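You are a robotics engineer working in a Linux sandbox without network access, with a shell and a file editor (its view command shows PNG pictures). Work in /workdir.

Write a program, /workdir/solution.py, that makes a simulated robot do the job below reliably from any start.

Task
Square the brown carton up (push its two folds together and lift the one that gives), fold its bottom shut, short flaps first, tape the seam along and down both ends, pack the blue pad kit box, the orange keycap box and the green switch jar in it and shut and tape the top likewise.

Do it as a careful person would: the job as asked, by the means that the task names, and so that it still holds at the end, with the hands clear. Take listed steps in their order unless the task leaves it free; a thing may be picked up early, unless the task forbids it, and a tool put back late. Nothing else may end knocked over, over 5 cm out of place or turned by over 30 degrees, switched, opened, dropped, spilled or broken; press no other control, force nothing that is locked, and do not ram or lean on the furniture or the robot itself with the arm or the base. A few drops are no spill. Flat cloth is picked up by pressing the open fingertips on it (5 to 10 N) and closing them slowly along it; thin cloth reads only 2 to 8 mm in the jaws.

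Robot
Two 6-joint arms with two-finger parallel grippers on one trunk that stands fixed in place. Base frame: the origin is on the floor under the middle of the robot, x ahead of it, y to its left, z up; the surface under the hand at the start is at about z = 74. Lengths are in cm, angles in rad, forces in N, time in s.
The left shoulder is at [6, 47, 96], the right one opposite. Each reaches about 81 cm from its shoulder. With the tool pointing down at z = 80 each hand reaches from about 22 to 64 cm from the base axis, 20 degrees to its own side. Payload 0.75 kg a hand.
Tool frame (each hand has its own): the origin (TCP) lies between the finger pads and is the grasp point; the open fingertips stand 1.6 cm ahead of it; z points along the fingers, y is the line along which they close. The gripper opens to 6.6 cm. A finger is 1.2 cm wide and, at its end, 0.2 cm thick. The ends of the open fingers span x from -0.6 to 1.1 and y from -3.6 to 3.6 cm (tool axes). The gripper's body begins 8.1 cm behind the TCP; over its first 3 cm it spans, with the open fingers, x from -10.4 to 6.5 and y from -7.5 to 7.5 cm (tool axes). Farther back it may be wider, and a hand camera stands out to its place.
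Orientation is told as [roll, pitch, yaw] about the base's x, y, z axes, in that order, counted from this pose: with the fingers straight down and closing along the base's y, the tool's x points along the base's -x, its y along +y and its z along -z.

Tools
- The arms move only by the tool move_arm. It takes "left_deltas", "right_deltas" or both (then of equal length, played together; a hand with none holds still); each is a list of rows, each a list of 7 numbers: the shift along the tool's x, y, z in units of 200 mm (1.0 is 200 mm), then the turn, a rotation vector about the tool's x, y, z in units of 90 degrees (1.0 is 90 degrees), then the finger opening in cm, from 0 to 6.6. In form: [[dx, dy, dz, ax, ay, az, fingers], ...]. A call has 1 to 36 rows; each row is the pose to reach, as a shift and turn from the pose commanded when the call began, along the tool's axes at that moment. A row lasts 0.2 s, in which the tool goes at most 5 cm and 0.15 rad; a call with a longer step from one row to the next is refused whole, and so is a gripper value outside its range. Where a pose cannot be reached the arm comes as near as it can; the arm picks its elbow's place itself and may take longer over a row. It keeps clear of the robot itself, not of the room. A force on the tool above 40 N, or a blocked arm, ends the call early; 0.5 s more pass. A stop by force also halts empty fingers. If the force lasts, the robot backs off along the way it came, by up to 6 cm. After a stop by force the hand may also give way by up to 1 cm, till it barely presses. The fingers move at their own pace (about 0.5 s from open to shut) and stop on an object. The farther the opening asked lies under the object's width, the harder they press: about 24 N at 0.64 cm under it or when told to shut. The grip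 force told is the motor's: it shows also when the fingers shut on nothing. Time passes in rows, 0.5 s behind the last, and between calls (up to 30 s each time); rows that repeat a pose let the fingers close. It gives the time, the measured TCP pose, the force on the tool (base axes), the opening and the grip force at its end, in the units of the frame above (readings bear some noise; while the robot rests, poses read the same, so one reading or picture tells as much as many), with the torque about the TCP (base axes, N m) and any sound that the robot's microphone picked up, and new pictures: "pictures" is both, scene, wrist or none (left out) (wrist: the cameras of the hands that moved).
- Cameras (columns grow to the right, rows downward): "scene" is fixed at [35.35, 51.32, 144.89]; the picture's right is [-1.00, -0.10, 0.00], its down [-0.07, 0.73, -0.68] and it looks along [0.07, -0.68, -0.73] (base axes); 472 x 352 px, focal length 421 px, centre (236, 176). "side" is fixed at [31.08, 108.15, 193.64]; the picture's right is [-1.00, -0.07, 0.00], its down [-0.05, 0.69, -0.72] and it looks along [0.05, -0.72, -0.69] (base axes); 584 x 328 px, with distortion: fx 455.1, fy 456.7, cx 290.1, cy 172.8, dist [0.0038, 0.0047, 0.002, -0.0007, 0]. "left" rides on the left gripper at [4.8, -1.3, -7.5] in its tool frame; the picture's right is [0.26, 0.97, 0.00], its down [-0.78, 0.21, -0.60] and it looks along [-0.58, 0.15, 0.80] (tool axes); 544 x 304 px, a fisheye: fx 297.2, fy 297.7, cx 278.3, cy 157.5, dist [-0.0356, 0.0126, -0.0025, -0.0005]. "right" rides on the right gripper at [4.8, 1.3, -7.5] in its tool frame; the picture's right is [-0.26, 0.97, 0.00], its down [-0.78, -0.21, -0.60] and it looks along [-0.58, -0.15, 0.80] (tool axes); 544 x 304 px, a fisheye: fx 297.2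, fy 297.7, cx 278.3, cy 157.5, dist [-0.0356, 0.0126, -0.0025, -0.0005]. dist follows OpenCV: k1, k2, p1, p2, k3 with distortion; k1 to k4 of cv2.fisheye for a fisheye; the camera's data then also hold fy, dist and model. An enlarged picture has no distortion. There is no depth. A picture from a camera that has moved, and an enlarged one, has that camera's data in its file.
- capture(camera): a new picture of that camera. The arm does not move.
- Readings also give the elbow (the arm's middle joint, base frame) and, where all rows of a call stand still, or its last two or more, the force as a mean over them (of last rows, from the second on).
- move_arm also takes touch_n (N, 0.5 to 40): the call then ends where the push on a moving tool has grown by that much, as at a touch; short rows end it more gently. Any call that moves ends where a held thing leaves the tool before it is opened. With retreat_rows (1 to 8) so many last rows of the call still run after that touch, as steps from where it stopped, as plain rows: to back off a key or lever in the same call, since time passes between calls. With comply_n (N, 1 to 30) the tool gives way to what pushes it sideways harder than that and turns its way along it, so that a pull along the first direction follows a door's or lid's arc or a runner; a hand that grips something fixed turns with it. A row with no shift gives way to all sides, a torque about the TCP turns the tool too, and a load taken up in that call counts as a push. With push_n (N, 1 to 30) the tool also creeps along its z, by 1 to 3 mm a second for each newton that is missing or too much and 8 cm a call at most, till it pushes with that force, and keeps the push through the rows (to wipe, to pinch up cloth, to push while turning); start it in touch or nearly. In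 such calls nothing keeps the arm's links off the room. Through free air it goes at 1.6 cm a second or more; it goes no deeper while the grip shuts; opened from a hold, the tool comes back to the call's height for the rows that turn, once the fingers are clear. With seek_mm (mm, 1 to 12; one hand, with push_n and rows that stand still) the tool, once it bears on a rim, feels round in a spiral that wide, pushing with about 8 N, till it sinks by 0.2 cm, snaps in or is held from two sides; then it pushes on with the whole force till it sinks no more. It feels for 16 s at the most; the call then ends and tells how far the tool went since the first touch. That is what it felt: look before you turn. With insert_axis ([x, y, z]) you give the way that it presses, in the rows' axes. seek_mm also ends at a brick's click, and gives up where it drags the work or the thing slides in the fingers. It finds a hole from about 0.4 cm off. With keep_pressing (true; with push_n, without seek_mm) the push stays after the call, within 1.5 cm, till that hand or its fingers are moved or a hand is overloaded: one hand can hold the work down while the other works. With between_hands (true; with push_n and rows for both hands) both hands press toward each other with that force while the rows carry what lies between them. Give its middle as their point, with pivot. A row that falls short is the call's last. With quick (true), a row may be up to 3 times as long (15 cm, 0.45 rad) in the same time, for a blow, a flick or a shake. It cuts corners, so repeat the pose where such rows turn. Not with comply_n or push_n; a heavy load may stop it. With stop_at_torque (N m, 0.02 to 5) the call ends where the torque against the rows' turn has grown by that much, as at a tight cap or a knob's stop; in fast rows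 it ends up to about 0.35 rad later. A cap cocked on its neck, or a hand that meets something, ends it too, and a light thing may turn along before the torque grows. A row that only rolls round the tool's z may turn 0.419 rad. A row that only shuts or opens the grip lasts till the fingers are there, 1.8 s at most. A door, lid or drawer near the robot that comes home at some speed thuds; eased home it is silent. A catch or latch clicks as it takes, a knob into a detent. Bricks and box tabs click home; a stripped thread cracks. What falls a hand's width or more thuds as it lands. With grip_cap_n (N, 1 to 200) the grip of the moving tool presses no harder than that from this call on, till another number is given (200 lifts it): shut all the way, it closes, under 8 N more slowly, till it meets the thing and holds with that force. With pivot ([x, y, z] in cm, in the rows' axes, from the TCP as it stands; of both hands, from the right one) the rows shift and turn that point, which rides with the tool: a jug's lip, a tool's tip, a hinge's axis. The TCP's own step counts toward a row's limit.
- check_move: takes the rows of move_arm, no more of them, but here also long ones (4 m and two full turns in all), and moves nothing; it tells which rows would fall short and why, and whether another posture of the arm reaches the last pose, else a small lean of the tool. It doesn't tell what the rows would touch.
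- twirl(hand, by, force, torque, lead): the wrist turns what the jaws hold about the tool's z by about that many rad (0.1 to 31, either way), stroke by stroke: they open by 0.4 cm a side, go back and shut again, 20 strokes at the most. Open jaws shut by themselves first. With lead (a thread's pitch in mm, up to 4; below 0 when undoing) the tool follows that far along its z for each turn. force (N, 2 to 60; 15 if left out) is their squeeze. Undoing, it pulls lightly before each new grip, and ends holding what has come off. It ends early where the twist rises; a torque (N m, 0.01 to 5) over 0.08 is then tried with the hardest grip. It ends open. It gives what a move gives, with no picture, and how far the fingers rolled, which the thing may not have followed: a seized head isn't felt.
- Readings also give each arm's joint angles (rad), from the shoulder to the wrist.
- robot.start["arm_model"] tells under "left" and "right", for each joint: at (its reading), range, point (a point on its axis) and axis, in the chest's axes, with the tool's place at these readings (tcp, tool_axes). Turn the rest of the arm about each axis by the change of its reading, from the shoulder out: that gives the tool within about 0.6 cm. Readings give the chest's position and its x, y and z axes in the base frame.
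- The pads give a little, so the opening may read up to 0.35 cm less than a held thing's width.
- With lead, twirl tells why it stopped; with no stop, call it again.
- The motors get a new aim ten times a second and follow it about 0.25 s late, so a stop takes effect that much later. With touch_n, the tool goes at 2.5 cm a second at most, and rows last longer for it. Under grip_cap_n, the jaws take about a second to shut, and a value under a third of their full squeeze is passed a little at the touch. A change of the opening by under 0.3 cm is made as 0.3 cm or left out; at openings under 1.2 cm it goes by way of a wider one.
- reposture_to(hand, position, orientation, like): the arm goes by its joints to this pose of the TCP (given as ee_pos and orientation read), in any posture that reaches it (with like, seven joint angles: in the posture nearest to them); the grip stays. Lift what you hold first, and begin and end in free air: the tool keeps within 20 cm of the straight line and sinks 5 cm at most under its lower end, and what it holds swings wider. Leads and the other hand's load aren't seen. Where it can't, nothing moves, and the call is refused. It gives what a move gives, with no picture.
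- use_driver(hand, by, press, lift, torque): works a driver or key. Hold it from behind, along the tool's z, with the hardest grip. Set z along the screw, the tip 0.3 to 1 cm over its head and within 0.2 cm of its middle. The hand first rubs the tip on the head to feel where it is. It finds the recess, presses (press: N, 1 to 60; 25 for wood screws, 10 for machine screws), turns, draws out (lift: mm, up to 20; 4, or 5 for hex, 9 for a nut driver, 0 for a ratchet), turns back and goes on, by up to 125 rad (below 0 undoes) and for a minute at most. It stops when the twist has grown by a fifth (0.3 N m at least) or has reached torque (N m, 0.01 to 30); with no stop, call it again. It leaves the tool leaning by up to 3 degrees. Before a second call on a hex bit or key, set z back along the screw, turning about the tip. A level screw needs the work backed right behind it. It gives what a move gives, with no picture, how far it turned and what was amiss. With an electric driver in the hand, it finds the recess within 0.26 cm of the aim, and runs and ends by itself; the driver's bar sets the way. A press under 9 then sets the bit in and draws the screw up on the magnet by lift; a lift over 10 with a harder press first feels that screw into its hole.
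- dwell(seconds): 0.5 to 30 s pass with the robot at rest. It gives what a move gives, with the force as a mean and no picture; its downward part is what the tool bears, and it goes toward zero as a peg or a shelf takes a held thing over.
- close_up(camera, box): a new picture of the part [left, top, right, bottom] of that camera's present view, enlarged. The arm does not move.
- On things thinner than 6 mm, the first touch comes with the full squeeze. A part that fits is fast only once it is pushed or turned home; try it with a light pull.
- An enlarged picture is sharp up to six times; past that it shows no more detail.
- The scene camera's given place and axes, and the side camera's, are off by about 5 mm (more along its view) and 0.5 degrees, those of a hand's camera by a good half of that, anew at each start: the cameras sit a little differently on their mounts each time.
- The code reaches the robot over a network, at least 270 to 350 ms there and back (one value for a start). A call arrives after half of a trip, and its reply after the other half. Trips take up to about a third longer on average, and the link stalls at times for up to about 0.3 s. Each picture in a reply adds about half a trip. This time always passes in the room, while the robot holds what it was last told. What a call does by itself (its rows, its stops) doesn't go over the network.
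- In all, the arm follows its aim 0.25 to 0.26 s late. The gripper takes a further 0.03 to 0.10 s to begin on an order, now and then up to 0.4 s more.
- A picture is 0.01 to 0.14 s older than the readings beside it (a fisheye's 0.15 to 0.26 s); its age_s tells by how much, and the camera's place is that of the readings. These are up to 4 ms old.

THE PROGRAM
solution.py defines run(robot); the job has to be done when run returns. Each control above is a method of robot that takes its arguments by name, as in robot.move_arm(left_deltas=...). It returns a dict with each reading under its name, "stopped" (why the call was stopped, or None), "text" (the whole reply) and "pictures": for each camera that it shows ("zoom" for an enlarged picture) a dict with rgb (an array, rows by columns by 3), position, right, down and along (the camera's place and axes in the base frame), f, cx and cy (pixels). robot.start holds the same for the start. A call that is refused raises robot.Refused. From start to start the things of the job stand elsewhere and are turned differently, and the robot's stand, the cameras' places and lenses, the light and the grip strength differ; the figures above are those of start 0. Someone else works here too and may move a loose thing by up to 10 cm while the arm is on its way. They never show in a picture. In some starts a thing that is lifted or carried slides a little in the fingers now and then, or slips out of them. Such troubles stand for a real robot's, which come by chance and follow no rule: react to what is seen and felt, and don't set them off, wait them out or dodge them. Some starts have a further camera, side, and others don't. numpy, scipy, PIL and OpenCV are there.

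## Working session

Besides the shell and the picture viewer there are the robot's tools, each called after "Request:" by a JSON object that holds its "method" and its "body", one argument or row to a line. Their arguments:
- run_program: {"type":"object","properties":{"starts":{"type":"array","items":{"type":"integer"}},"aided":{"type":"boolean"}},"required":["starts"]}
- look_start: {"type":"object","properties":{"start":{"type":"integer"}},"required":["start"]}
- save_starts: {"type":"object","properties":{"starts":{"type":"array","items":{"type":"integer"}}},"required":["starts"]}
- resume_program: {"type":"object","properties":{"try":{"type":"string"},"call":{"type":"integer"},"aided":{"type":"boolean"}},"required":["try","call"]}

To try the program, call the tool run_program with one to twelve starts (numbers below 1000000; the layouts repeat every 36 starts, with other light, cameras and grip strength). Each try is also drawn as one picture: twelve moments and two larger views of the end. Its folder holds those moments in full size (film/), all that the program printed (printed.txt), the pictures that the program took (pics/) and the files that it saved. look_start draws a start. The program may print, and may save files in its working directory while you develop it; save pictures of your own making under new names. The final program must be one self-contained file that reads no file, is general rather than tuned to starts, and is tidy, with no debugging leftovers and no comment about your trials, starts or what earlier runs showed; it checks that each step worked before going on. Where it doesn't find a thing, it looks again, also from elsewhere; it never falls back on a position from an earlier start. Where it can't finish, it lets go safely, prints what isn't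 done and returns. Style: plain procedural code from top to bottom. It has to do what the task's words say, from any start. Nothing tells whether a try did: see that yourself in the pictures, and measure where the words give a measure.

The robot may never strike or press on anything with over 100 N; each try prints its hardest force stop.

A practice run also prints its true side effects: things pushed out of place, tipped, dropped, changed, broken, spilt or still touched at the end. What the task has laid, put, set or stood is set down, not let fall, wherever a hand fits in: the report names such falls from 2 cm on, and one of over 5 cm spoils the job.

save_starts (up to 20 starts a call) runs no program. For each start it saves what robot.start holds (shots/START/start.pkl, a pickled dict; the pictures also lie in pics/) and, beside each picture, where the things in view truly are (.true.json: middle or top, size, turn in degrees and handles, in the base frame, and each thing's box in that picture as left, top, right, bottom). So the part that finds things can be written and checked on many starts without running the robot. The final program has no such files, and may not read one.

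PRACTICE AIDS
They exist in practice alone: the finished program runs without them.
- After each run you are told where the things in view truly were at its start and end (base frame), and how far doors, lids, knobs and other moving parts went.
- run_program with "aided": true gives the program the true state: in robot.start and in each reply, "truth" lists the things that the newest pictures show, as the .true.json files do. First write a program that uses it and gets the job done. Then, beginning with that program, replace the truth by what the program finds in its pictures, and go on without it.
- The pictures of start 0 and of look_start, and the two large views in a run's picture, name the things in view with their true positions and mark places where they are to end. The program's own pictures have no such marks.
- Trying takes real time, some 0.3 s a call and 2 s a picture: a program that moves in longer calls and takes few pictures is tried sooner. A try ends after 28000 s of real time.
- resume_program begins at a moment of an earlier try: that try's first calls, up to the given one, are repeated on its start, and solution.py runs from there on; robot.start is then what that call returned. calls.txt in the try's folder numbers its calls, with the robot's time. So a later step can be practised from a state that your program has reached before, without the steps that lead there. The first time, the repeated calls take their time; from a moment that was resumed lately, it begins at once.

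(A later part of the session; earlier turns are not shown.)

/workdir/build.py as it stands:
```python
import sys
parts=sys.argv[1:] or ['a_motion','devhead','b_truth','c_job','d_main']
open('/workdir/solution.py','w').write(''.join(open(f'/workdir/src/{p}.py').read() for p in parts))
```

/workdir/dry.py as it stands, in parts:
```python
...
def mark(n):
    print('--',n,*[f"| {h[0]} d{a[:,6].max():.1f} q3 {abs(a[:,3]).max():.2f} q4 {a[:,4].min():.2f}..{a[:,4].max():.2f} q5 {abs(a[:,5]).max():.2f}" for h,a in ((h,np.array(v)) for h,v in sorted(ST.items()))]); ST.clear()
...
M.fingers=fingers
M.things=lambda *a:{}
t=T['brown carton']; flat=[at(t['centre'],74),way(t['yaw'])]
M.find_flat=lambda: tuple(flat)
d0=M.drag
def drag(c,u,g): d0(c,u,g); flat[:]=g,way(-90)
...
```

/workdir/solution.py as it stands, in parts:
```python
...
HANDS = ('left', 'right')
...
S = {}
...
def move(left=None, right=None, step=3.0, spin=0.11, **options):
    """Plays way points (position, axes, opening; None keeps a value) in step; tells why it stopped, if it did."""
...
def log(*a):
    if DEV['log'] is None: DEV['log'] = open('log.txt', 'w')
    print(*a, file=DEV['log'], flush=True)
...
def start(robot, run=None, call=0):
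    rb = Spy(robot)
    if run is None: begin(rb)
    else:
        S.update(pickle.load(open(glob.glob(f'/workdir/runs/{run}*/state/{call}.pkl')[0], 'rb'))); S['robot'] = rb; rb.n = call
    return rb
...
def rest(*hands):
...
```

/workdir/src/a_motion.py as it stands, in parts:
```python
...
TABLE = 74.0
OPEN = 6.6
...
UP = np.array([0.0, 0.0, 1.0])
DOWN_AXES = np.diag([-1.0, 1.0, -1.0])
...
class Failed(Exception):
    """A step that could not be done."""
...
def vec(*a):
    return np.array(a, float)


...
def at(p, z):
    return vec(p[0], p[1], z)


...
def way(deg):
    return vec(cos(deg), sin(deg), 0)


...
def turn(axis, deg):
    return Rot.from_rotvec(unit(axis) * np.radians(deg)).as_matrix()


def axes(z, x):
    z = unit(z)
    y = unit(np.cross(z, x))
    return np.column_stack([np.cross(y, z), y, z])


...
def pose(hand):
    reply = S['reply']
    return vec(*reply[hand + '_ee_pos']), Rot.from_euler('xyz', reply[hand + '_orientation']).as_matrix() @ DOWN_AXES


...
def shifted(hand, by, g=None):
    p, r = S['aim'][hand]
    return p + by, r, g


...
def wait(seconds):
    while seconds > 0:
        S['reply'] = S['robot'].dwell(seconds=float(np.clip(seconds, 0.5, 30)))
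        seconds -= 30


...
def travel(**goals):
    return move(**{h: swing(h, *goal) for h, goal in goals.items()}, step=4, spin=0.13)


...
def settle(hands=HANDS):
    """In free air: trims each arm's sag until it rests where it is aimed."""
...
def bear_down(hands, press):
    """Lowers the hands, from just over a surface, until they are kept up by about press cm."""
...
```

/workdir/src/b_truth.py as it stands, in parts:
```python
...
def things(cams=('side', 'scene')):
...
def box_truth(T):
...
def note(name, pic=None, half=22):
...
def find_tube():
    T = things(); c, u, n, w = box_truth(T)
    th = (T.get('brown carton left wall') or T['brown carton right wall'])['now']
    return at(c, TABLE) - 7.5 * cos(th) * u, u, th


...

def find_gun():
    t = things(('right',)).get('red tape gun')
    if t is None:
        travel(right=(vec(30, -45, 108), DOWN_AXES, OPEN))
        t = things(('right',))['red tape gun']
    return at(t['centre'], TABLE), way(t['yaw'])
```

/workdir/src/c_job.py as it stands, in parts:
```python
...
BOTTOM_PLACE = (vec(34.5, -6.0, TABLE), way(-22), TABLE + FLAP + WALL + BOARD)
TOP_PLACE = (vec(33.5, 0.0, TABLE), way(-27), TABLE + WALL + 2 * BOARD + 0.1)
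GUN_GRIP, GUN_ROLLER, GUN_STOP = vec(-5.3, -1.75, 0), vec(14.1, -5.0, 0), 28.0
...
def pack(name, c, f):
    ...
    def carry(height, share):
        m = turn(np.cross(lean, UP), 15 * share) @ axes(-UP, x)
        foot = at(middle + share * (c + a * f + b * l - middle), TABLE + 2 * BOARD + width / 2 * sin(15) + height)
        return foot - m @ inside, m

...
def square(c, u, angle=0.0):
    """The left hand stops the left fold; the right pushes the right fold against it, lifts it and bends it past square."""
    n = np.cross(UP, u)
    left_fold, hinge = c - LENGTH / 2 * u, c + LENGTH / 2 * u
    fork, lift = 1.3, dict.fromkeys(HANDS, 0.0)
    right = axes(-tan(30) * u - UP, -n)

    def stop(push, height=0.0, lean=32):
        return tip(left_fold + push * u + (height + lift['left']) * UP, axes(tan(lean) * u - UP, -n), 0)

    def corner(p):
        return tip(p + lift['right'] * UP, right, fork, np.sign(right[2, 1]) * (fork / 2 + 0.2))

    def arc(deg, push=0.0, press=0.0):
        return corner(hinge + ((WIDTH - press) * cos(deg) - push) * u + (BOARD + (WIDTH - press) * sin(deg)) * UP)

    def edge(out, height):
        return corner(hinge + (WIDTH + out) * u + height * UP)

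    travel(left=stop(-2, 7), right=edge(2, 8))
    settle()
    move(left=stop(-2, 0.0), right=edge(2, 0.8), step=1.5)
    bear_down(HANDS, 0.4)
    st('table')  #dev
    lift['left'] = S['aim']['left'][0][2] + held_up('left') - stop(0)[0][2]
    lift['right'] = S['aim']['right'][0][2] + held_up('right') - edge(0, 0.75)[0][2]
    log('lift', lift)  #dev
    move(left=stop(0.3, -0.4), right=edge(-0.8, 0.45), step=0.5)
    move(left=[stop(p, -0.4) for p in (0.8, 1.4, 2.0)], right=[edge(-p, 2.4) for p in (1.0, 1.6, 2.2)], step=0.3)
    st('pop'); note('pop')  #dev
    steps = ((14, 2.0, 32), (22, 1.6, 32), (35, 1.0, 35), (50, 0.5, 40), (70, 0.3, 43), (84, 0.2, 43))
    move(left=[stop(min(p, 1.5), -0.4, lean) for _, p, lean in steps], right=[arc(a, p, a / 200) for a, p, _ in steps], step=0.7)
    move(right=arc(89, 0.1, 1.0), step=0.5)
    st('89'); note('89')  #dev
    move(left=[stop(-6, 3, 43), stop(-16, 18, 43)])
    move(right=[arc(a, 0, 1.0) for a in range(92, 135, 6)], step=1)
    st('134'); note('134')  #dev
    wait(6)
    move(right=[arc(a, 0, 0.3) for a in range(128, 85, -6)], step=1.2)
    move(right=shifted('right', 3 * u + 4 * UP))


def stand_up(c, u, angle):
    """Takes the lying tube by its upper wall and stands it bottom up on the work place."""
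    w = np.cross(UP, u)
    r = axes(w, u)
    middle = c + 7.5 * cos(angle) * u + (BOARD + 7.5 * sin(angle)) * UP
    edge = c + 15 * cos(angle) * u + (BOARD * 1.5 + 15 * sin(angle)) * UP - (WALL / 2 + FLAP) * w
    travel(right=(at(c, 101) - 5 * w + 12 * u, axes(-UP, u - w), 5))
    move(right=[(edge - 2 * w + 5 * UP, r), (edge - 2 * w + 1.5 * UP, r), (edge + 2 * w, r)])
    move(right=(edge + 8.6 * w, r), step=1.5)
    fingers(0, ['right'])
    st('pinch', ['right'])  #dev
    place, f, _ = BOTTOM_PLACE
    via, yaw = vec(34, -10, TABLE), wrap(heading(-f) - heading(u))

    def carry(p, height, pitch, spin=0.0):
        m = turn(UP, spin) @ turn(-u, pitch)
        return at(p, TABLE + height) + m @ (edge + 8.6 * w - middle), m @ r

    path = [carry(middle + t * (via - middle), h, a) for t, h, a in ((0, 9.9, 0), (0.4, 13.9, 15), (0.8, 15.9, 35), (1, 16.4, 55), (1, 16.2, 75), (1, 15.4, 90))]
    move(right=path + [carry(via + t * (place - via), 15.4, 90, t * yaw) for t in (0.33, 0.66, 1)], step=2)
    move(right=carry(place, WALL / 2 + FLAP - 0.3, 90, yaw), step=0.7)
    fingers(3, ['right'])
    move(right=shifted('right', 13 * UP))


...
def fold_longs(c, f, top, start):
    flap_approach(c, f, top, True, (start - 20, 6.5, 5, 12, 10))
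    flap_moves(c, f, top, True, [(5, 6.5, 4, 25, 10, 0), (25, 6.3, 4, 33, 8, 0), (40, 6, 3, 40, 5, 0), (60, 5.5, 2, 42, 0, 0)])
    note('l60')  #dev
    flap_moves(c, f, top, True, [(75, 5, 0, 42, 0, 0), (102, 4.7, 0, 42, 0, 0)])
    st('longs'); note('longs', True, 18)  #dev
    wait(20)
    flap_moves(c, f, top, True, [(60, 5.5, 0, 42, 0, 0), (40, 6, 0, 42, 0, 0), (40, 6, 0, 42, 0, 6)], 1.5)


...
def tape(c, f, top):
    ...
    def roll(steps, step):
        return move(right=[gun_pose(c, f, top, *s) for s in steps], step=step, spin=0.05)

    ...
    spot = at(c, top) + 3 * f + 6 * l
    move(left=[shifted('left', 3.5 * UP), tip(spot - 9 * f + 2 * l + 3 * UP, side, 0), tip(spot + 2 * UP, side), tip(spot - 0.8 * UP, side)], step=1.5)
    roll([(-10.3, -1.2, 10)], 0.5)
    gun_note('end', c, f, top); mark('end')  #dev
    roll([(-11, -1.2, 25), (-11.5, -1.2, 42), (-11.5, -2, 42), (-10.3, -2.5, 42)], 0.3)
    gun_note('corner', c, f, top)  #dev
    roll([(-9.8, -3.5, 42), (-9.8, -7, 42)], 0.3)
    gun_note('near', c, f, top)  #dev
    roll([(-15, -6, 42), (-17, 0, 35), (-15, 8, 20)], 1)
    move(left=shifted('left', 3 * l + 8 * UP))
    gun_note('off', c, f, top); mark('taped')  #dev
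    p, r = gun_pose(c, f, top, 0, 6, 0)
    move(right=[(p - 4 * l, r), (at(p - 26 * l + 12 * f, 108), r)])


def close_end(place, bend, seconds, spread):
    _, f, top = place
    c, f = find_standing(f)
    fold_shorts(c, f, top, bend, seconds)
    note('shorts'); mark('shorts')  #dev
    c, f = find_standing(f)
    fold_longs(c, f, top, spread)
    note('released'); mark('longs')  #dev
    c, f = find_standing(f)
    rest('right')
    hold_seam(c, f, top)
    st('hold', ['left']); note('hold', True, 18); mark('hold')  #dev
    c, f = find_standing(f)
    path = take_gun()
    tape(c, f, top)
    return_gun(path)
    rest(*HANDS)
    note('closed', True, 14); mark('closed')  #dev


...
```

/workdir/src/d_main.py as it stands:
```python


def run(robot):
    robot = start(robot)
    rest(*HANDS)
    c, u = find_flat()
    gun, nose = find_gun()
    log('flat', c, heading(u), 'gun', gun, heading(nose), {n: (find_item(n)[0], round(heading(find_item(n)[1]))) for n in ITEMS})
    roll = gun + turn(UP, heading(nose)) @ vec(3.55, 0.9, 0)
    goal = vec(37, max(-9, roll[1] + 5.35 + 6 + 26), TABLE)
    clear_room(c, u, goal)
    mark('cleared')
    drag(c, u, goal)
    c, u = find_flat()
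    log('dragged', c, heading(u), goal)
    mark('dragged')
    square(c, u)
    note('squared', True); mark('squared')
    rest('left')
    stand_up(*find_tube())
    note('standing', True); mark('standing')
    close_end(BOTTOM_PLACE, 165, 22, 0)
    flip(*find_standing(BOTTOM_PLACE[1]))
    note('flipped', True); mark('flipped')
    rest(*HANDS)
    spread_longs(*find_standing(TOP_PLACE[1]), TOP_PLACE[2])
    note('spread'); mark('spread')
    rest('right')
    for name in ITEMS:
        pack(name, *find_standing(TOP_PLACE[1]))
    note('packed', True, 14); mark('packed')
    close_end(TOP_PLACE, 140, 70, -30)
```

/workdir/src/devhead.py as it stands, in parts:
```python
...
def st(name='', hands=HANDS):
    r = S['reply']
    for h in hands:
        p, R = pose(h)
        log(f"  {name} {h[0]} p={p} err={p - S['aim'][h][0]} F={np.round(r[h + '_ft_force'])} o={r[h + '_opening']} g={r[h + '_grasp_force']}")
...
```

```bash
cd /workdir && python3 - <<'E'
s=open('src/c_job.py').read()
s=s.replace("vec(33.5, 0.0, TABLE), way(-27)","vec(33.5, -1.0, TABLE), way(-20)")
s=s.replace("(40, 6, 3, 40, 5, 0), (60, 5.5, 2, 42, 0, 0)","(40, 6, 3, 35, 0, 0), (60, 5.5, 2, 35, -4, 0)").replace("(75, 5, 0, 42, 0, 0), (102, 4.7, 0, 42, 0, 0)","(75, 5, 0, 35, -4, 0), (103, 4.5, 0, 35, -4, 0)").replace("(60, 5.5, 0, 42, 0, 0), (40, 6, 0, 42, 0, 0), (40, 6, 0, 42, 0, 6)","(60, 5.5, 0, 35, -4, 0), (40, 6, 0, 35, 0, 0), (40, 6, 0, 35, 0, 6)")
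s=s.replace("m = turn(np.cross(lean, UP), 15 * share) @ axes(-UP, x)","m = turn(np.cross(lean, UP), 15 * (share if b else 1)) @ axes(-UP, x)")
s=s.replace("roll([(-15, -6, 42), (-17, 0, 35), (-15, 8, 20)], 1)","roll([(-14.5, -6, 42), (-15.5, 0, 38), (-11, 6, 25), (-6, 6, 10)], 1)")
open('src/c_job.py','w').write(s)
E
python3 build.py && python3 dry.py 6 | tail -16
```

```text
-- hover | r d57.6 q3 0.37 q4 0.69..1.60 q5 2.87
-- end | l d56.8 q3 0.53 q4 1.01..1.32 q5 1.03 | r d56.9 q3 0.22 q4 1.10..1.36 q5 0.65
-- taped | l d57.5 q3 0.50 q4 1.31..1.45 q5 0.35 | r d55.5 q3 0.89 q4 1.19..1.50 q5 0.56
None
-- closed | l d58.8 q3 0.49 q4 1.51..1.62 q5 0.41 | r d55.1 q3 0.45 q4 0.69..1.63 q5 2.87
-- flipped | l d48.6 q3 1.74 q4 1.42..1.62 q5 2.38 | r d40.4 q3 2.73 q4 1.21..1.73 q5 1.67
-- spread | l d51.8 q3 1.59 q4 1.06..1.62 q5 0.70 | r d49.1 q3 2.54 q4 0.96..1.63 q5 1.49
-- packed | l d58.2 q3 0.26 q4 0.59..1.69 q5 2.39 | r d52.3 q3 0.19 q4 1.51..1.65 q5 1.43
-- shorts | l d56.4 q3 0.22 q4 0.73..1.38 q5 2.25 | r d59.0 q3 0.41 q4 1.23..1.63 q5 0.50
-- longs | l d49.9 q3 0.73 q4 0.87..1.11 q5 0.72 | r d56.4 q3 0.73 q4 0.35..1.46 q5 1.51
-- hold | l d49.7 q3 0.54 q4 0.79..1.11 q5 1.24 | r d45.0 q3 0.26 q4 0.67..1.63 q5 1.19
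-- hover | r d56.1 q3 0.32 q4 0.69..1.60 q5 2.87
-- end | l d50.3 q3 0.63 q4 0.72..1.03 q5 1.22 | r d55.6 q3 0.23 q4 0.93..1.16 q5 0.62
-- taped | l d50.6 q3 0.58 q4 1.03..1.15 q5 0.14 | r d54.3 q3 0.93 q4 1.01..1.38 q5 0.65
None
-- closed | l d54.6 q3 0.53 q4 1.22..1.62 q5 0.31 | r d53.2 q3 0.42 q4 0.69..1.63 q5 2.87
```

Request:
{"method": "run_program", "body": {
  "starts": [6,0],
  "aided": true
}}

```text
start 6: the program ran to its end; ended at 806 s after 533 calls; force stops 2, the hardest at 47 N; side effects: keycap box was dropped, not set down; switch jar was dropped, not set down; orange keycap box was let fall 14 cm into its place; green switch jar was let fall 15 cm into its place; picture: runs/038_start6/film.png
truly, at the start (base frame, cm): brown carton middle [47.3, -4.0, 74.2], turned -90.0 degrees; blue pad kit box middle [37.4, 24.0, 75.9], turned 142.0 degrees; brown carton inside top [42.8, -4.0, 81.8], turned -90.0 degrees; orange keycap box middle [49.8, 21.0, 75.3], turned -90.0 degrees; green switch jar middle [60.3, 19.0, 76.2], turned -90.0 degrees; brown carton front bottom flap middle [38.4, -4.0, 74.2], turned to 0.0 degrees (shut 90.0, open 0.0); brown carton left bottom flap middle [38.8, -0.5, 74.8], turned to 0.0 degrees (shut 90.0, open 0.0); brown carton back bottom flap middle [38.4, -19.0, 75.1], turned to 0.0 degrees (shut 90.0, open 0.0); brown carton left wall middle [47.3, -0.5, 74.8], turned to 2.0 degrees (shut 90.0, open 0.0); brown carton right bottom flap middle [38.8, -22.5, 74.4], turned to -0.0 degrees (shut 90.0, open 0.0); brown carton back wall middle [47.3, -19.0, 75.1], turned to 178.0 degrees (shut 90.0, open 0.0); brown carton right wall middle [47.3, -22.5, 74.4], turned to 2.0 degrees (shut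 90.0, open 0.0); brown carton left top flap middle [55.8, -0.5, 74.8], turned to 0.0 degrees (shut 90.0, open 0.0); brown carton front top flap middle [56.2, -4.0, 74.2], turned to 0.0 degrees (shut 90.0, open 0.0); brown carton back top flap middle [56.2, -19.0, 75.1], turned to 0.0 degrees (shut 90.0, open 0.0); green plug middle [48.4, 48.5, 74.5], turned -90.0 degrees
truly, at the end (base frame, cm): brown carton middle [36.9, -3.7, 74.6], turned -88.0 degrees; blue pad kit box middle [36.9, 26.8, 75.9], turned -180.0 degrees; brown carton inside top [32.5, -4.1, 82.2], turned -88.0 degrees; orange keycap box middle [33.4, -2.1, 76.8], turned -87.0 degrees; green switch jar middle [25.9, -20.0, 77.5], turned 174.0 degrees; brown carton back bottom flap middle [28.6, -19.0, 74.9], turned to 0.4 degrees (shut 90.0, open 0.0); brown carton back wall middle [37.5, -18.7, 74.9], turned to 178.0 degrees (shut 90.0, open 0.0); brown carton back top flap middle [46.3, -18.4, 74.9], turned to 0.5 degrees (shut 90.0, open 0.0); red tape gun middle [53.3, -28.4, 77.7], turned -1.0 degrees; brown carton left bottom flap middle [28.3, -0.5, 75.3], turned to 0.1 degrees (shut 90.0, open 0.0); brown carton left wall middle [36.8, -0.2, 75.3], turned to 2.0 degrees (shut 90.0, open 0.0); brown carton front bottom flap middle [28.1, -4.0, 74.6], turned to 0.2 degrees (shut 90.0, open 0.0); green cable middle [38.8, 53.5, 74.3]; green plug middle [48.4, 48.5, 74.5], turned -90.0 degrees
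truly, parts that move: brown carton front bottom flap turns from 90 (shut) to 0 (open) degrees: 0 at the start, 0 to 0.2 on the way, 0.2 at the end; brown carton left bottom flap turns from 90 (shut) to 0 (open) degrees: 0 at the start, 0 to 0.4 on the way, 0.1 at the end; brown carton back bottom flap turns from 90 (shut) to 0 (open) degrees: 0 at the start, 0 to 0.4 on the way, 0.4 at the end; brown carton left wall turns from 90 (shut) to 0 (open) degrees: 2 at the start, 2 to 2 on the way, 2 at the end; brown carton right bottom flap turns from 90 (shut) to 0 (open) degrees: -0 at the start, -0 to -0 on the way, -0 at the end; brown carton back wall turns from 90 (shut) to 0 (open) degrees: 178 at the start, 178 to 178 on the way, 178 at the end; brown carton right wall turns from 90 (shut) to 0 (open) degrees: 2 at the start, 2 to 2 on the way, 2 at the end; brown carton left top flap turns from 90 (shut) to 0 (open) degrees: 0 at the start, 0 to 0 on the way, -0 at the end

start 0: the program crashed; ended at 317 s after 229 calls; force stops 0; side effects: carton back is still touched; picture: runs/038_start0/film.png
truly, at the start (base frame, cm): brown carton middle [39.6, -15.0, 74.2], turned -97.0 degrees; blue pad kit box middle [33.4, 8.4, 75.9], turned 163.0 degrees; brown carton inside top [35.2, -14.4, 81.8], turned -97.0 degrees; orange keycap box middle [45.7, 14.4, 75.3], turned -87.0 degrees; green switch jar middle [53.6, 9.1, 76.2], turned -69.0 degrees; brown carton back wall middle [37.7, -29.8, 75.1], turned to 178.0 degrees (shut 90.0, open 0.0); brown carton back bottom flap middle [28.9, -28.7, 75.1], turned to 0.0 degrees (shut 90.0, open 0.0); brown carton front bottom flap middle [30.8, -13.9, 74.2], turned to 0.0 degrees (shut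 90.0, open 0.0); brown carton left wall middle [40.0, -11.5, 74.8], turned to 2.0 degrees (shut 90.0, open 0.0); brown carton left bottom flap middle [31.6, -10.4, 74.8], turned to 0.0 degrees (shut 90.0, open 0.0); brown carton back top flap middle [46.5, -31.0, 75.1], turned to 0.0 degrees (shut 90.0, open 0.0); brown carton front top flap middle [48.4, -16.1, 74.2], turned to 0.0 degrees (shut 90.0, open 0.0); brown carton left top flap middle [48.5, -12.5, 74.8], turned to 0.0 degrees (shut 90.0, open 0.0); leaflet middle [73.2, -20.8, 87.3], turned -109.0 degrees
truly, at the end (base frame, cm): brown carton middle [44.7, -8.1, 74.2], turned -94.0 degrees; blue pad kit box middle [29.3, 21.7, 75.9], turned 91.0 degrees; brown carton inside top [40.2, -7.8, 81.8], turned -94.0 degrees; orange keycap box middle [50.5, 20.9, 75.3], turned -45.0 degrees; green switch jar middle [39.6, 26.9, 76.3], turned -60.0 degrees; brown carton back wall middle [44.4, -11.7, 89.1], turned to 103.8 degrees (shut 90.0, open 0.0); brown carton left wall middle [45.3, 1.3, 81.7], turned to 76.2 degrees (shut 90.0, open 0.0); brown carton back top flap middle [53.3, -12.3, 89.1], turned to 0.0 degrees (shut 90.0, open 0.0); brown carton back bottom flap middle [35.6, -11.0, 89.0], turned to 1.5 degrees (shut 90.0, open 0.0); brown carton left bottom flap middle [36.9, 1.8, 81.7], turned to 0.4 degrees (shut 90.0, open 0.0); brown carton left top flap middle [53.8, 0.6, 81.7], turned to 0.0 degrees (shut 90.0, open 0.0); brown carton front bottom flap middle [35.8, -7.5, 74.2], turned to 0.5 degrees (shut 90.0, open 0.0); brown carton front top flap middle [53.5, -8.8, 74.2], turned to 0.1 degrees (shut 90.0, open 0.0); brown carton right wall middle [43.7, -21.1, 81.6], turned to 76.2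 degrees (shut 90.0, open 0.0); brown carton right bottom flap middle [35.3, -20.4, 81.6], turned to -0.0 degrees (shut 90.0, open 0.0); leaflet middle [73.2, -20.8, 87.3], turned -109.0 degrees
truly, parts that move: brown carton back wall turns from 90 (shut) to 0 (open) degrees: 178 at the start, 49.4 to 178 on the way, 103.8 at the end; brown carton back bottom flap turns from 90 (shut) to 0 (open) degrees: 0 at the start, 0 to 2.5 on the way, 1.5 at the end; brown carton front bottom flap turns from 90 (shut) to 0 (open) degrees: 0 at the start, 0 to 0.5 on the way, 0.5 at the end; brown carton left wall turns from 90 (shut) to 0 (open) degrees: 2 at the start, 2 to 130.6 on the way, 76.2 at the end; brown carton left bottom flap turns from 90 (shut) to 0 (open) degrees: 0 at the start, 0 to 0.4 on the way, 0.4 at the end; brown carton back top flap turns from 90 (shut) to 0 (open) degrees: 0 at the start, 0 to 0 on the way, 0 at the end; brown carton front top flap turns from 90 (shut) to 0 (open) degrees: 0 at the start, 0 to 0.1 on the way, 0.1 at the end; brown carton left top flap turns from 90 (shut) to 0 (open) degrees: 0 at the start, 0 to 0 on the way, 0 at the end
Traceback (most recent call last):
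  File "solution.py", line 832, in run
    close_end(BOTTOM_PLACE, 165, 22, 0)
    ~~~~~~~~~^^^^^^^^^^^^^^^^^^^^^^^^^^
  File "solution.py", line 764, in close_end
    path = take_gun()
  File "solution.py", line 682, in take_gun
    c, nose = find_gun()
              ~~~~~~~~^^
  File "solution.py", line 357, in find_gun
    t = things(('right',))['red tape gun']
        ~~~~~~~~~~~~~~~~~~^^^^^^^^^^^^^^^^
KeyError: 'red tape gun'
```

```bash
cd /workdir && cut -c1-170 runs/038_start6/log.txt | head -24; echo; cut -c1-170 runs/038_start0/log.txt | head -48
```

```text
flat [47.3 -4.  74. ] -90.0 gun [ 49.3 -42.   74. ] -10.0 {'orange keycap box': (array([49.8, 21. , 74. ]), -90), 'blue pad kit box': (array([37.4, 24. , 74. ]), 142), 'g
aside blue pad kit box [37.4 24.  74. ] -3.1 (np.float64(3.1894690161983137), np.float32(2.5), array([37., 27., 74.]), array([1., 0., 0.]))
  took blue pad kit box l p=[37.5 23.9 84.8] err=[-0.2  0.1 -0.4] F=[ 0.  1. -7.] o=5.36 g=10.2
aside green switch jar [60.3 19.  74. ] -99 (np.float64(2.623680592668565), np.float32(2.0), array([29., 18., 74.]), array([0., 1., 0.]))
  took green switch jar l p=[60.1 19.2 84.7] err=[-0.3  0.3 -1.1] F=[ 1. -1. -5.] o=4.71 g=10.4
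== cleared call 111 t=77
  press l p=[39.2  3.5 76.4] err=[-0.1 -0.   0.4] F=[-3.  4. 10.] o=0.0 g=20.1
  press r p=[ 42.6 -24.4  76.9] err=[ 0.1 -0.   0.5] F=[-3.  0.  5.] o=0.0 g=22.4
dragged [37.6 -4.4 74. ] -90.0 [37.  -4.4 74. ]
== dragged call 121 t=105
  table l p=[38.   9.5 75.7] err=[0.  0.1 0.3] F=[-7.  7. 10.] o=0.0 g=19.7
  table r p=[ 37.9 -34.1  75.8] err=[-0.1 -0.2  0.4] F=[-12.  -4.  18.] o=1.22 g=0.2
lift {'left': np.float64(0.3431230461497279), 'right': np.float64(0.12935935394490627)}
  STOPPED 126 stopped in row 6 (right hand): the force on the tool passed its limit at 47 N (the readings are from after the
  pop l p=[38.7  5.4 76.4] err=[ 0.7 -0.   1.1] F=[-4.  7.  6.] o=0.0 g=19.8
  pop r p=[ 38.5 -29.7  77.9] err=[ 0.5 -0.   0.4] F=[-3. -2.  1.] o=1.29 g=0.0
pop: t=119 c=[ 37.8 -13.6  74.7] az=-89 w=[ 1.  0. -0.] leW=2 
  89 l p=[38.5  6.9 76.4] err=[ 0.5 -0.6  1.3] F=[ 1. -4.  4.] o=0.0 g=19.9
  89 r p=[ 38.3 -17.2  89.8] err=[ 0.3 -0.1  0.3] F=[-5. -4.  0.] o=1.29 g=0.0
89: t=128 c=[ 37.5 -12.3  74.7] az=-88 w=[ 1.  0. -0.] leW=2 
  134 l p=[38.2 23.8 94.3] err=[0.2 0.1 0.8] F=[-1. -1. -3.] o=0.0 g=20.2
  134 r p=[38.2 -7.4 85.8] err=[ 0.2 -0.2  0.3] F=[-5. -5.  1.] o=1.29 g=0.0
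134: t=136 c=[ 37.2 -11.2  74.7] az=-88 w=[ 1.  0. -0.] leW=2 
squared: t=149 c=[ 37.2 -11.2  74.7] az=-88 w=[ 1.  0. -0.] leW=2 

flat [ 39.6 -15.   74. ] -97.0 gun [ 51.7 -55.6  74. ] -13.0 {'orange keycap box': (array([45.7, 14.4, 74. ]), -87), 'blue pad kit box': (array([33.4,  8.4, 74. ]), 163),
aside orange keycap box [45.7 14.4 74. ] -2.1 (np.float64(3.0924563552535362), np.float32(2.4984498), array([50., 21., 74.]), array([-0.7,  0.7,  0. ]))
  took orange keycap box l p=[45.8 14.2 84. ] err=[ 0.1  0.2 -0.4] F=[ 0.  1. -5.] o=4.7 g=10.2
aside blue pad kit box [33.4  8.4 74. ] -7.2 (np.float64(2.983076790068754), np.float32(2.0), array([29., 21., 74.]), array([0., 1., 0.]))
  took blue pad kit box l p=[33.8  8.6 84.6] err=[ 0.   0.3 -0.6] F=[ 0. -0. -8.] o=5.35 g=11.3
aside green switch jar [53.6  9.1 74. ] -99 (np.float64(2.788017316341835), np.float32(2.5), array([39., 27., 74.]), array([1., 0., 0.]))
  took green switch jar l p=[53.5  9.1 84.8] err=[-0.2  0.1 -1.1] F=[ 1. -1. -6.] o=4.7 g=11.2
== cleared call 125 t=102
  press l p=[32.8 -6.4 76.7] err=[ 0.2 -0.1  0.5] F=[-3.  4.  7.] o=0.0 g=17.8
  press r p=[ 32.3 -34.8  76.8] err=[-0.1 -0.2  0.4] F=[-1. -1. 12.] o=0.0 g=18.7
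dragged [37.3 -9.2 74. ] -90.0 [37. -9. 74.]
== dragged call 134 t=129
  table l p=[37.8  4.7 75.7] err=[0.1 0.1 0.3] F=[-5.  5.  4.] o=0.0 g=18.3
  table r p=[ 37.7 -38.7  76.3] err=[0.  0.1 0.5] F=[-9. -4. 19.] o=1.23 g=0.0
lift {'left': np.float64(0.33312304614972277), 'right': np.float64(0.569359353944904)}
  pop l p=[39.1  1.9 75.7] err=[1.4 1.3 0.4] F=[-9. 21. 13.] o=0.0 g=17.8
  pop r p=[ 38.2 -36.4  77.6] err=[ 0.5 -1.9 -0.3] F=[  1. -14.  -2.] o=1.05 g=0.1
pop: t=144 c=[ 38.  -17.4  75.3] az=-91 w=[ 1. -0. -0.] leW=7 
  89 l p=[38.7  3.3 75.3] err=[1.  0.6 0.2] F=[ 3. -0.  0.] o=0.0 g=17.9
  89 r p=[ 37.9 -22.1  90.2] err=[ 0.2 -0.2  0.3] F=[-5. -5.  3.] o=1.3 g=0.2
89: t=153 c=[37.6 -9.4 82. ] az=-91 w=[ 1. -0. -0.] leW=90 
  134 l p=[37.8 19.1 93.8] err=[0.1 0.2 0.3] F=[ 6. -3. -3.] o=0.0 g=17.7
  134 r p=[ 37.7 -11.6  86.6] err=[-0.   0.5  0.6] F=[-4. -2.  4.] o=1.35 g=1.1
134: t=161 c=[37.3 -3.5 80.1] az=-90 w=[ 1. -0. -0.] leW=130 
squared: t=174 c=[37.2 -9.2 81.8] az=-90 w=[ 1. -0. -0.] leW=85 
== squared call 158 t=174
  TEXT 165 right hand out of reach, approached as far as the arm can: row 19 (row 19: the arm would meet the robot's body; short by 2.0 cm and 0.0 rad)
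  TEXT 166 right hand out of reach, approached as far as the arm can: row 2 (row 2: the arm would meet the robot's body; short by 1.2 cm and 0.0 rad)
  pinch r p=[22.8 -8.9 91.4] err=[ 0.1  0.  -0. ] F=[-6. -4.  6.] o=0.0 g=19.0
standing: t=210 c=[44.5 -9.7 81.7] az=-94 w=[ 1.  -0.1 -0. ] leW=78 
== standing call 175 t=210
  LIMIT 177 left ['far'] [ 40.3   7.8 106.1] [0.75, 0.68, 0.56, 0.27, 1.89, -1.81] 59.6
  LIMIT 178 left ['far'] [ 41.8   5.  102.4] [0.75, 0.94, 0.21, 0.35, 1.98, -2.34] 60.6
  LIMIT 179 left ['far'] [ 41.8   5.  102.4] [0.75, 0.94, 0.21, 0.35, 1.98, -2.34] 60.6
  LIMIT 180 left ['far'] [ 41.8   5.  102.4] [0.75, 0.94, 0.21, 0.35, 1.98, -2.34] 60.6
  LIMIT 181 left ['far'] [ 42.7   4.2 101.7] [0.75, 0.95, 0.21, 0.34, 1.97, -2.35] 61.4
  TEXT 182 left hand out of reach, approached as far as the arm can: row 1 (row 1: the arm is stretched; short by 2.0 cm and 0.017 rad)
  LIMIT 182 left ['far'] [ 42.5   4.4 101.5] [0.75, 0.96, 0.21, 0.35, 1.97, -2.35] 61.1
  TEXT 183 left hand out of reach, approached as far as the arm can: row 1 (row 1: the arm is stretched; short by 0.8 cm and 0.017 rad)
  90 l p=[ 42.1   5.1 101.8] err=[0. 0. 0.] F=[-1. -0. -3.] o=4.0 g=0.1
  90 r p=[ 42.7 -19.3 103.6] err=[0. 0. 0.] F=[2. 2. 1.] o=4.0 g=0.0
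s90: t=224 c=[44.5 -9.7 81.7] az=-94 w=[ 1.  -0.1 -0. ] leW=78 
  LIMIT 185 left ['far'] [ 42.3   4.6 101.1] [0.75, 0.96, 0.21, 0.33, 1.96, -2.35] 60.6
  TEXT 186 left hand out of reach, approached as far as the arm can: row 4 (row 4: the arm is stretched; short by 0.8 cm and 0.0 rad)
  over l p=[ 42.8   3.7 101.6] err=[0. 0. 0.] F=[0. 2. 1.] o=0.0 g=19.4
  over r p=[ 41.9 -17.2 101.8] err=[0. 0. 0.] F=[0. 1. 4.] o=0.0 g=19.1
over: t=227 c=[44.5 -9.7 81.7] az=-94 w=[ 1.  -0.1 -0. ] leW=78 
  LIMIT 190 left ['far'] [ 43.    2.8 100.1] [0.78, 0.98, 0.21, 0.3, 1.88, -2.36] 60.7
```

```bash
cd /workdir
cat > src/t_probe.py <<'E'


def run(robot):
    robot = start(robot)
    rest(*HANDS)
    r = axes(vec(1, 0, 0), vec(0, -1, 0))
    move(right=(vec(36, -10, 100), r))
    p0, r0 = S['cmd']['right']
    for pitch in (0, 15):
      m = turn((0, 1, 0), pitch) @ r
      for z in (89.5, 92, 95):
        for y in (-12, -6, 0, 6):
            out = []
            for x in (28, 26, 24, 22, 20):
                p = vec(x, y, z)
                t = robot.rb.check_move(right_deltas=[np.r_[r0.T @ (p - p0) / 20, Rot.from_matrix(r0.T @ m).as_rotvec() / (np.pi / 2), 5].tolist()])['text']
                out.append('X' if 'body' in t else '.')
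                if 'body' in t: last = t
            log(pitch, z, y, *out)
    log(last[:600]); log(t[:300])
    log(robot.start['arm_model']['right'])
E
python3 build.py a_motion devhead b_truth c_job t_probe
```

```text
(no output)
```

Request:
{"method": "run_program", "body": {
  "starts": [4],
  "aided": true
}}

```text
start 4: the program ran to its end; ended at 53 s after 126 calls; force stops 0; side effects: none; picture: runs/039_start4/film.png
truly, at the start (base frame, cm): blue pad kit box middle [36.0, 4.7, 75.9], turned -84.0 degrees; brown carton inside top [44.7, -21.2, 81.8], turned -118.0 degrees; orange keycap box middle [46.4, 7.5, 75.3], turned -100.0 degrees; green switch jar middle [57.5, 4.5, 76.2], turned -88.0 degrees; brown carton back bottom flap middle [33.7, -32.3, 75.1], turned to 0.0 degrees (shut 90.0, open 0.0); brown carton front bottom flap middle [40.8, -19.1, 74.2], turned to 0.0 degrees (shut 90.0, open 0.0); brown carton right bottom flap middle [32.4, -35.6, 74.4], turned to -0.0 degrees (shut 90.0, open 0.0); brown carton left bottom flap middle [42.8, -16.2, 74.8], turned to 0.0 degrees (shut 90.0, open 0.0); brown carton back wall middle [41.5, -36.5, 75.1], turned to 178.0 degrees (shut 90.0, open 0.0); brown carton right wall middle [39.8, -39.6, 74.4], turned to 2.0 degrees (shut 90.0, open 0.0); brown carton left wall middle [50.3, -20.2, 74.8], turned to 2.0 degrees (shut 90.0, open 0.0); brown carton back top flap middle [49.3, -40.7, 75.1], turned to 0.0 degrees (shut 90.0, open 0.0); brown carton front top flap middle [56.4, -27.5, 74.2], turned to 0.0 degrees (shut 90.0, open 0.0); brown carton right top flap middle [47.3, -43.6, 74.4], turned to -0.0 degrees (shut 90.0, open 0.0); brown carton left top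 flap middle [57.7, -24.2, 74.8], turned to 0.0 degrees (shut 90.0, open 0.0)
truly, at the end (base frame, cm): blue pad kit box middle [36.0, 4.7, 75.9], turned -84.0 degrees; brown carton inside top [44.7, -21.2, 81.8], turned -118.0 degrees; orange keycap box middle [46.4, 7.5, 75.3], turned -100.0 degrees; green switch jar middle [57.5, 4.5, 76.2], turned -88.0 degrees; brown carton left bottom flap middle [42.8, -16.2, 74.8], turned to 0.0 degrees (shut 90.0, open 0.0); brown carton front bottom flap middle [40.8, -19.1, 74.2], turned to 0.0 degrees (shut 90.0, open 0.0); brown carton left wall middle [50.3, -20.2, 74.8], turned to 2.0 degrees (shut 90.0, open 0.0); brown carton back bottom flap middle [33.7, -32.3, 75.1], turned to 0.0 degrees (shut 90.0, open 0.0); brown carton left top flap middle [57.7, -24.2, 74.8], turned to 0.0 degrees (shut 90.0, open 0.0); brown carton right bottom flap middle [32.4, -35.6, 74.4], turned to -0.0 degrees (shut 90.0, open 0.0); brown carton back wall middle [41.5, -36.5, 75.1], turned to 178.0 degrees (shut 90.0, open 0.0); brown carton front top flap middle [56.4, -27.5, 74.2], turned to 0.0 degrees (shut 90.0, open 0.0); green cable middle [38.8, 38.5, 74.3]; brown carton right wall middle [39.8, -39.6, 74.4], turned to 2.0 degrees (shut 90.0, open 0.0); brown carton back top flap middle [49.3, -40.7, 75.1], turned to 0.0 degrees (shut 90.0, open 0.0); brown carton right top flap middle [47.3, -43.6, 74.4], turned to -0.0 degrees (shut 90.0, open 0.0)
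truly, parts that move: brown carton back bottom flap turns from 90 (shut) to 0 (open) degrees: 0 at the start, 0 to 0 on the way, 0 at the end; brown carton front bottom flap turns from 90 (shut) to 0 (open) degrees: 0 at the start, 0 to 0 on the way, 0 at the end; brown carton right bottom flap turns from 90 (shut) to 0 (open) degrees: -0 at the start, -0 to -0 on the way, -0 at the end; brown carton left bottom flap turns from 90 (shut) to 0 (open) degrees: 0 at the start, 0 to 0 on the way, 0 at the end; brown carton back wall turns from 90 (shut) to 0 (open) degrees: 178 at the start, 178 to 178 on the way, 178 at the end; brown carton right wall turns from 90 (shut) to 0 (open) degrees: 2 at the start, 2 to 2 on the way, 2 at the end; brown carton left wall turns from 90 (shut) to 0 (open) degrees: 2 at the start, 2 to 2 on the way, 2 at the end; brown carton back top flap turns from 90 (shut) to 0 (open) degrees: 0 at the start, 0 to 0 on the way, 0 at the end
```

```bash
cd /workdir && cut -c1-600 runs/039*/log.txt
```

```text
0 89.5 -12 . X X X X
0 89.5 -6 . X X X X
0 89.5 0 . X X X X
0 89.5 6 . X X X X
0 92 -12 . . . . .
0 92 -6 . . . . .
0 92 0 . . . . .
0 92 6 . . . . .
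0 95 -12 . . . . .
0 95 -6 . . . . .
0 95 0 . . . . .
0 95 6 . . . . .
15 89.5 -12 . . . . .
15 89.5 -6 . . . . .
15 89.5 0 . . . . .
15 89.5 6 . . . . .
15 92 -12 . . . . .
15 92 -6 . . . . .
15 92 0 . . . . .
15 92 6 . . . . .
15 95 -12 . . . . .
15 95 -6 . . . . .
15 95 0 . . . . .
15 95 6 . . . . .
right hand would fall short: row 1 (row 1: the arm would meet the robot's body; short by 4.3 cm and 0.0 rad; no clear posture reaches the last pose from here; it does with the tool turned by [0.0, 0.262, 0.0] rad about the base axes)
every row is in reach
{'at': [0.67893, 0.01204, 0.0, 1.542, 0.0007, 1.60745, 0.67771], 'range': [[-3.05433, 3.05433], [-1.81514, 1.22173], [0.0, 0.0], [0.03491, 3.10669], [-3.05433, 3.05433], [-1.8326, 2.19911], [-3.05433, 3.05433]], 'point': [[6.0, -47.0, -4.8], [6.0, -47.0, 0.0], [6.0, -47.0, 0.0], [10.92, -43.03, 29.93], [26.48, -30.48, 30.26], [34.26, -24.2, 30.43], [34.1, -24.32, 19.95]], 'axis': [[0.0, 0.0, 1.0], [-0.6279, 0.7783, 0.0], [0.0, 0.0, 0.0], [-0.6279, 0.7783, 0.0], [0.7782, 0.6278, 0.0167], [-0.6279, 0.7783, 0.0007], [-0.016, -0.0119, -0.9998]], 'slides': [False, False, False, False, False, False,
```

```bash
cd /workdir && python3 - <<'E'
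s=open('src/c_job.py').read()
old=s[s.index("    travel(left=stop(-2, 7), right=edge(2, 8))"):s.index("def stand_up")]
new='''    travel(left=stop(-2, 7), right=edge(2, 8))
    settle()
    move(left=stop(-2, 0.0), right=edge(2, 0.8), step=1.5)
    bear_down(HANDS, 0.3)
    lift['left'] = pose('left')[0][2] - stop(0)[0][2]
    lift['right'] = pose('right')[0][2] - edge(0, 0.75)[0][2]
    log('lift', lift)  #dev
    move(left=[stop(-2, 0.05), stop(0.4, 0.05)], right=[edge(2, 0.9), edge(-0.6, 0.9)], step=0.5)
    st('in')  #dev
    move(left=[stop(p, -0.2) for p in (0.8, 1.4, 2.0)], right=[edge(-p, 2.5) for p in (1.0, 1.6, 2.2)], step=0.3)
    st('pop'); note('pop')  #dev
    steps = ((14, 2.0, 32), (22, 1.6, 32), (35, 1.0, 35), (50, 0.5, 40), (70, 0.3, 43), (84, 0.2, 43))
    move(left=[stop(min(p, 1.5), -0.2, lean) for _, p, lean in steps], right=[arc(a, p, a / 150) for a, p, _ in steps], step=0.7)
    move(right=arc(89, 0.1, 1.0), step=0.5)
    bear_down(['right'], 0.6)
    press = 1.0 + arc(89, 0.1, 1.0)[0][2] - S['aim']['right'][0][2]
    st('89'); note('89'); log('press', press)  #dev
    move(left=[stop(-6, 3, 43), stop(-16, 18, 43)])
    if press < 2.5:
        move(right=[arc(a, 0, press) for a in range(92, 135, 6)], step=1)
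        st('134', ['right']); note('134')  #dev
        wait(8)
        move(right=[arc(a, 0, press - 0.6) for a in range(128, 85, -6)], step=1.2)
    move(right=shifted('right', 3 * u + 4 * UP))


'''
s=s.replace(old,new).replace("fork, lift = 1.3,","fork, lift = 1.2,")
s=s.replace("""    move(right=[(edge - 2 * w + 5 * UP, r), (edge - 2 * w + 1.5 * UP, r), (edge + 2 * w, r)])
    move(right=(edge + 8.6 * w, r), step=1.5)
""","""    dipped = turn(-u, 14) @ r
    move(right=[(edge - 3.5 * w + 6 * UP, dipped), (edge - 3.5 * w + 0.8 * UP, dipped), (edge + 1.5 * w, dipped)])
    move(right=[(edge + 5.5 * w, r), (edge + 8.6 * w, r)], step=1.5)
""")
s=s.replace("""    note('shorts'); mark('shorts')  #dev
""","""    note('shorts'); mark('shorts')  #dev
    need(min(flaps('left', 'right')) > 83, 'shorts')
""").replace("""    note('released'); mark('longs')  #dev
""","""    note('released'); mark('longs')  #dev
    need(min(flaps('front', 'back')) > 40, 'longs')
""")
open('src/c_job.py','w').write(s)
s=open('src/b_truth.py').read()
s=s[:s.index('def find_gun')]+'''def find_gun():
    t = things(('right',)).get('red tape gun')
    for p in ((30, -42, 108), (28, -55, 108), (36, -50, 108)):
        if t is None:
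            travel(right=(vec(*p), DOWN_AXES, OPEN))
            t = things(('right',)).get('red tape gun')
    return at(t['centre'], TABLE), way(t['yaw'])


def need(ok, what):
    if not ok:
        raise Failed(what)


def flaps(*names):
    T = things(); end = 'bottom' if box_truth(T)[3][2] < 0 else 'top'
    return [T[k]['now'] for k in (f'brown carton {n} {end} flap' for n in names) if k in T] or [90]
'''
open('src/b_truth.py','w').write(s)
s=open('src/d_main.py').read()
s=s.replace("def run(robot):\n    robot = start(robot)\n","""def run(robot):
    robot = start(robot)
    try:
        job()
    except Failed as e:
        log('FAILED', e)


def job():
""").replace("vec(37, max","vec(39, max").replace("    stand_up(*find_tube())","    need(75 < find_tube()[2] < 105, 'square')\n    stand_up(*find_tube())").replace("    close_end(BOTTOM","    need(box_truth(things())[3][2] < -0.99, 'stand')\n    close_end(BOTTOM").replace("    rest(*HANDS)\n    spread","    need(box_truth(things())[3][2] > 0.99, 'flip')\n    rest(*HANDS)\n    spread")
open('src/d_main.py','w').write(s)
s=open('dry.py').read()
s=s.replace("M.things=lambda *a:{}","M.things=lambda *a:{}\nM.need=lambda *a:None\nM.flaps=lambda *a:[90]\nM.box_truth=lambda T:[UP]*4")
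open('dry.py','w').write(s)
E
python3 build.py && python3 dry.py 0 | grep -v aside | head -8
```

```text
flat [ 39.6 -15.   74. ] -97.0 gun [ 41.6 -52.   74. ] -10.0 {'orange keycap box': (array([45.7, 14.4, 74. ]), -87), 'blue pad kit box': (array([33.4,  8.4, 74. ]), 163), 'green switch jar': (array([53.6,  9.1, 74. ]), -69)}
-- cleared | l d58.3 q3 0.02 q4 0.46..1.66 q5 0.92 | r d47.6 q3 0.00 q4 1.53..1.63 q5 0.70
dragged [39. -9. 74.] -90.0 [39. -9. 74.]
-- dragged | l d51.7 q3 0.03 q4 0.41..0.77 q5 1.56 | r d40.1 q3 0.00 q4 0.50..1.58 q5 1.68
lift {'left': np.float64(0.0), 'right': np.float64(0.04999999999999716)}
press 1.0
-- squared | l d48.9 q3 1.34 q4 0.52..0.89 q5 1.42 | r d42.4 q3 0.90 q4 0.69..0.99 q5 1.49
-- standing | l d43.2 q3 0.89 q4 0.94..1.62 q5 0.24 | r d54.3 q3 1.77 q4 1.01..1.56 q5 1.31
```

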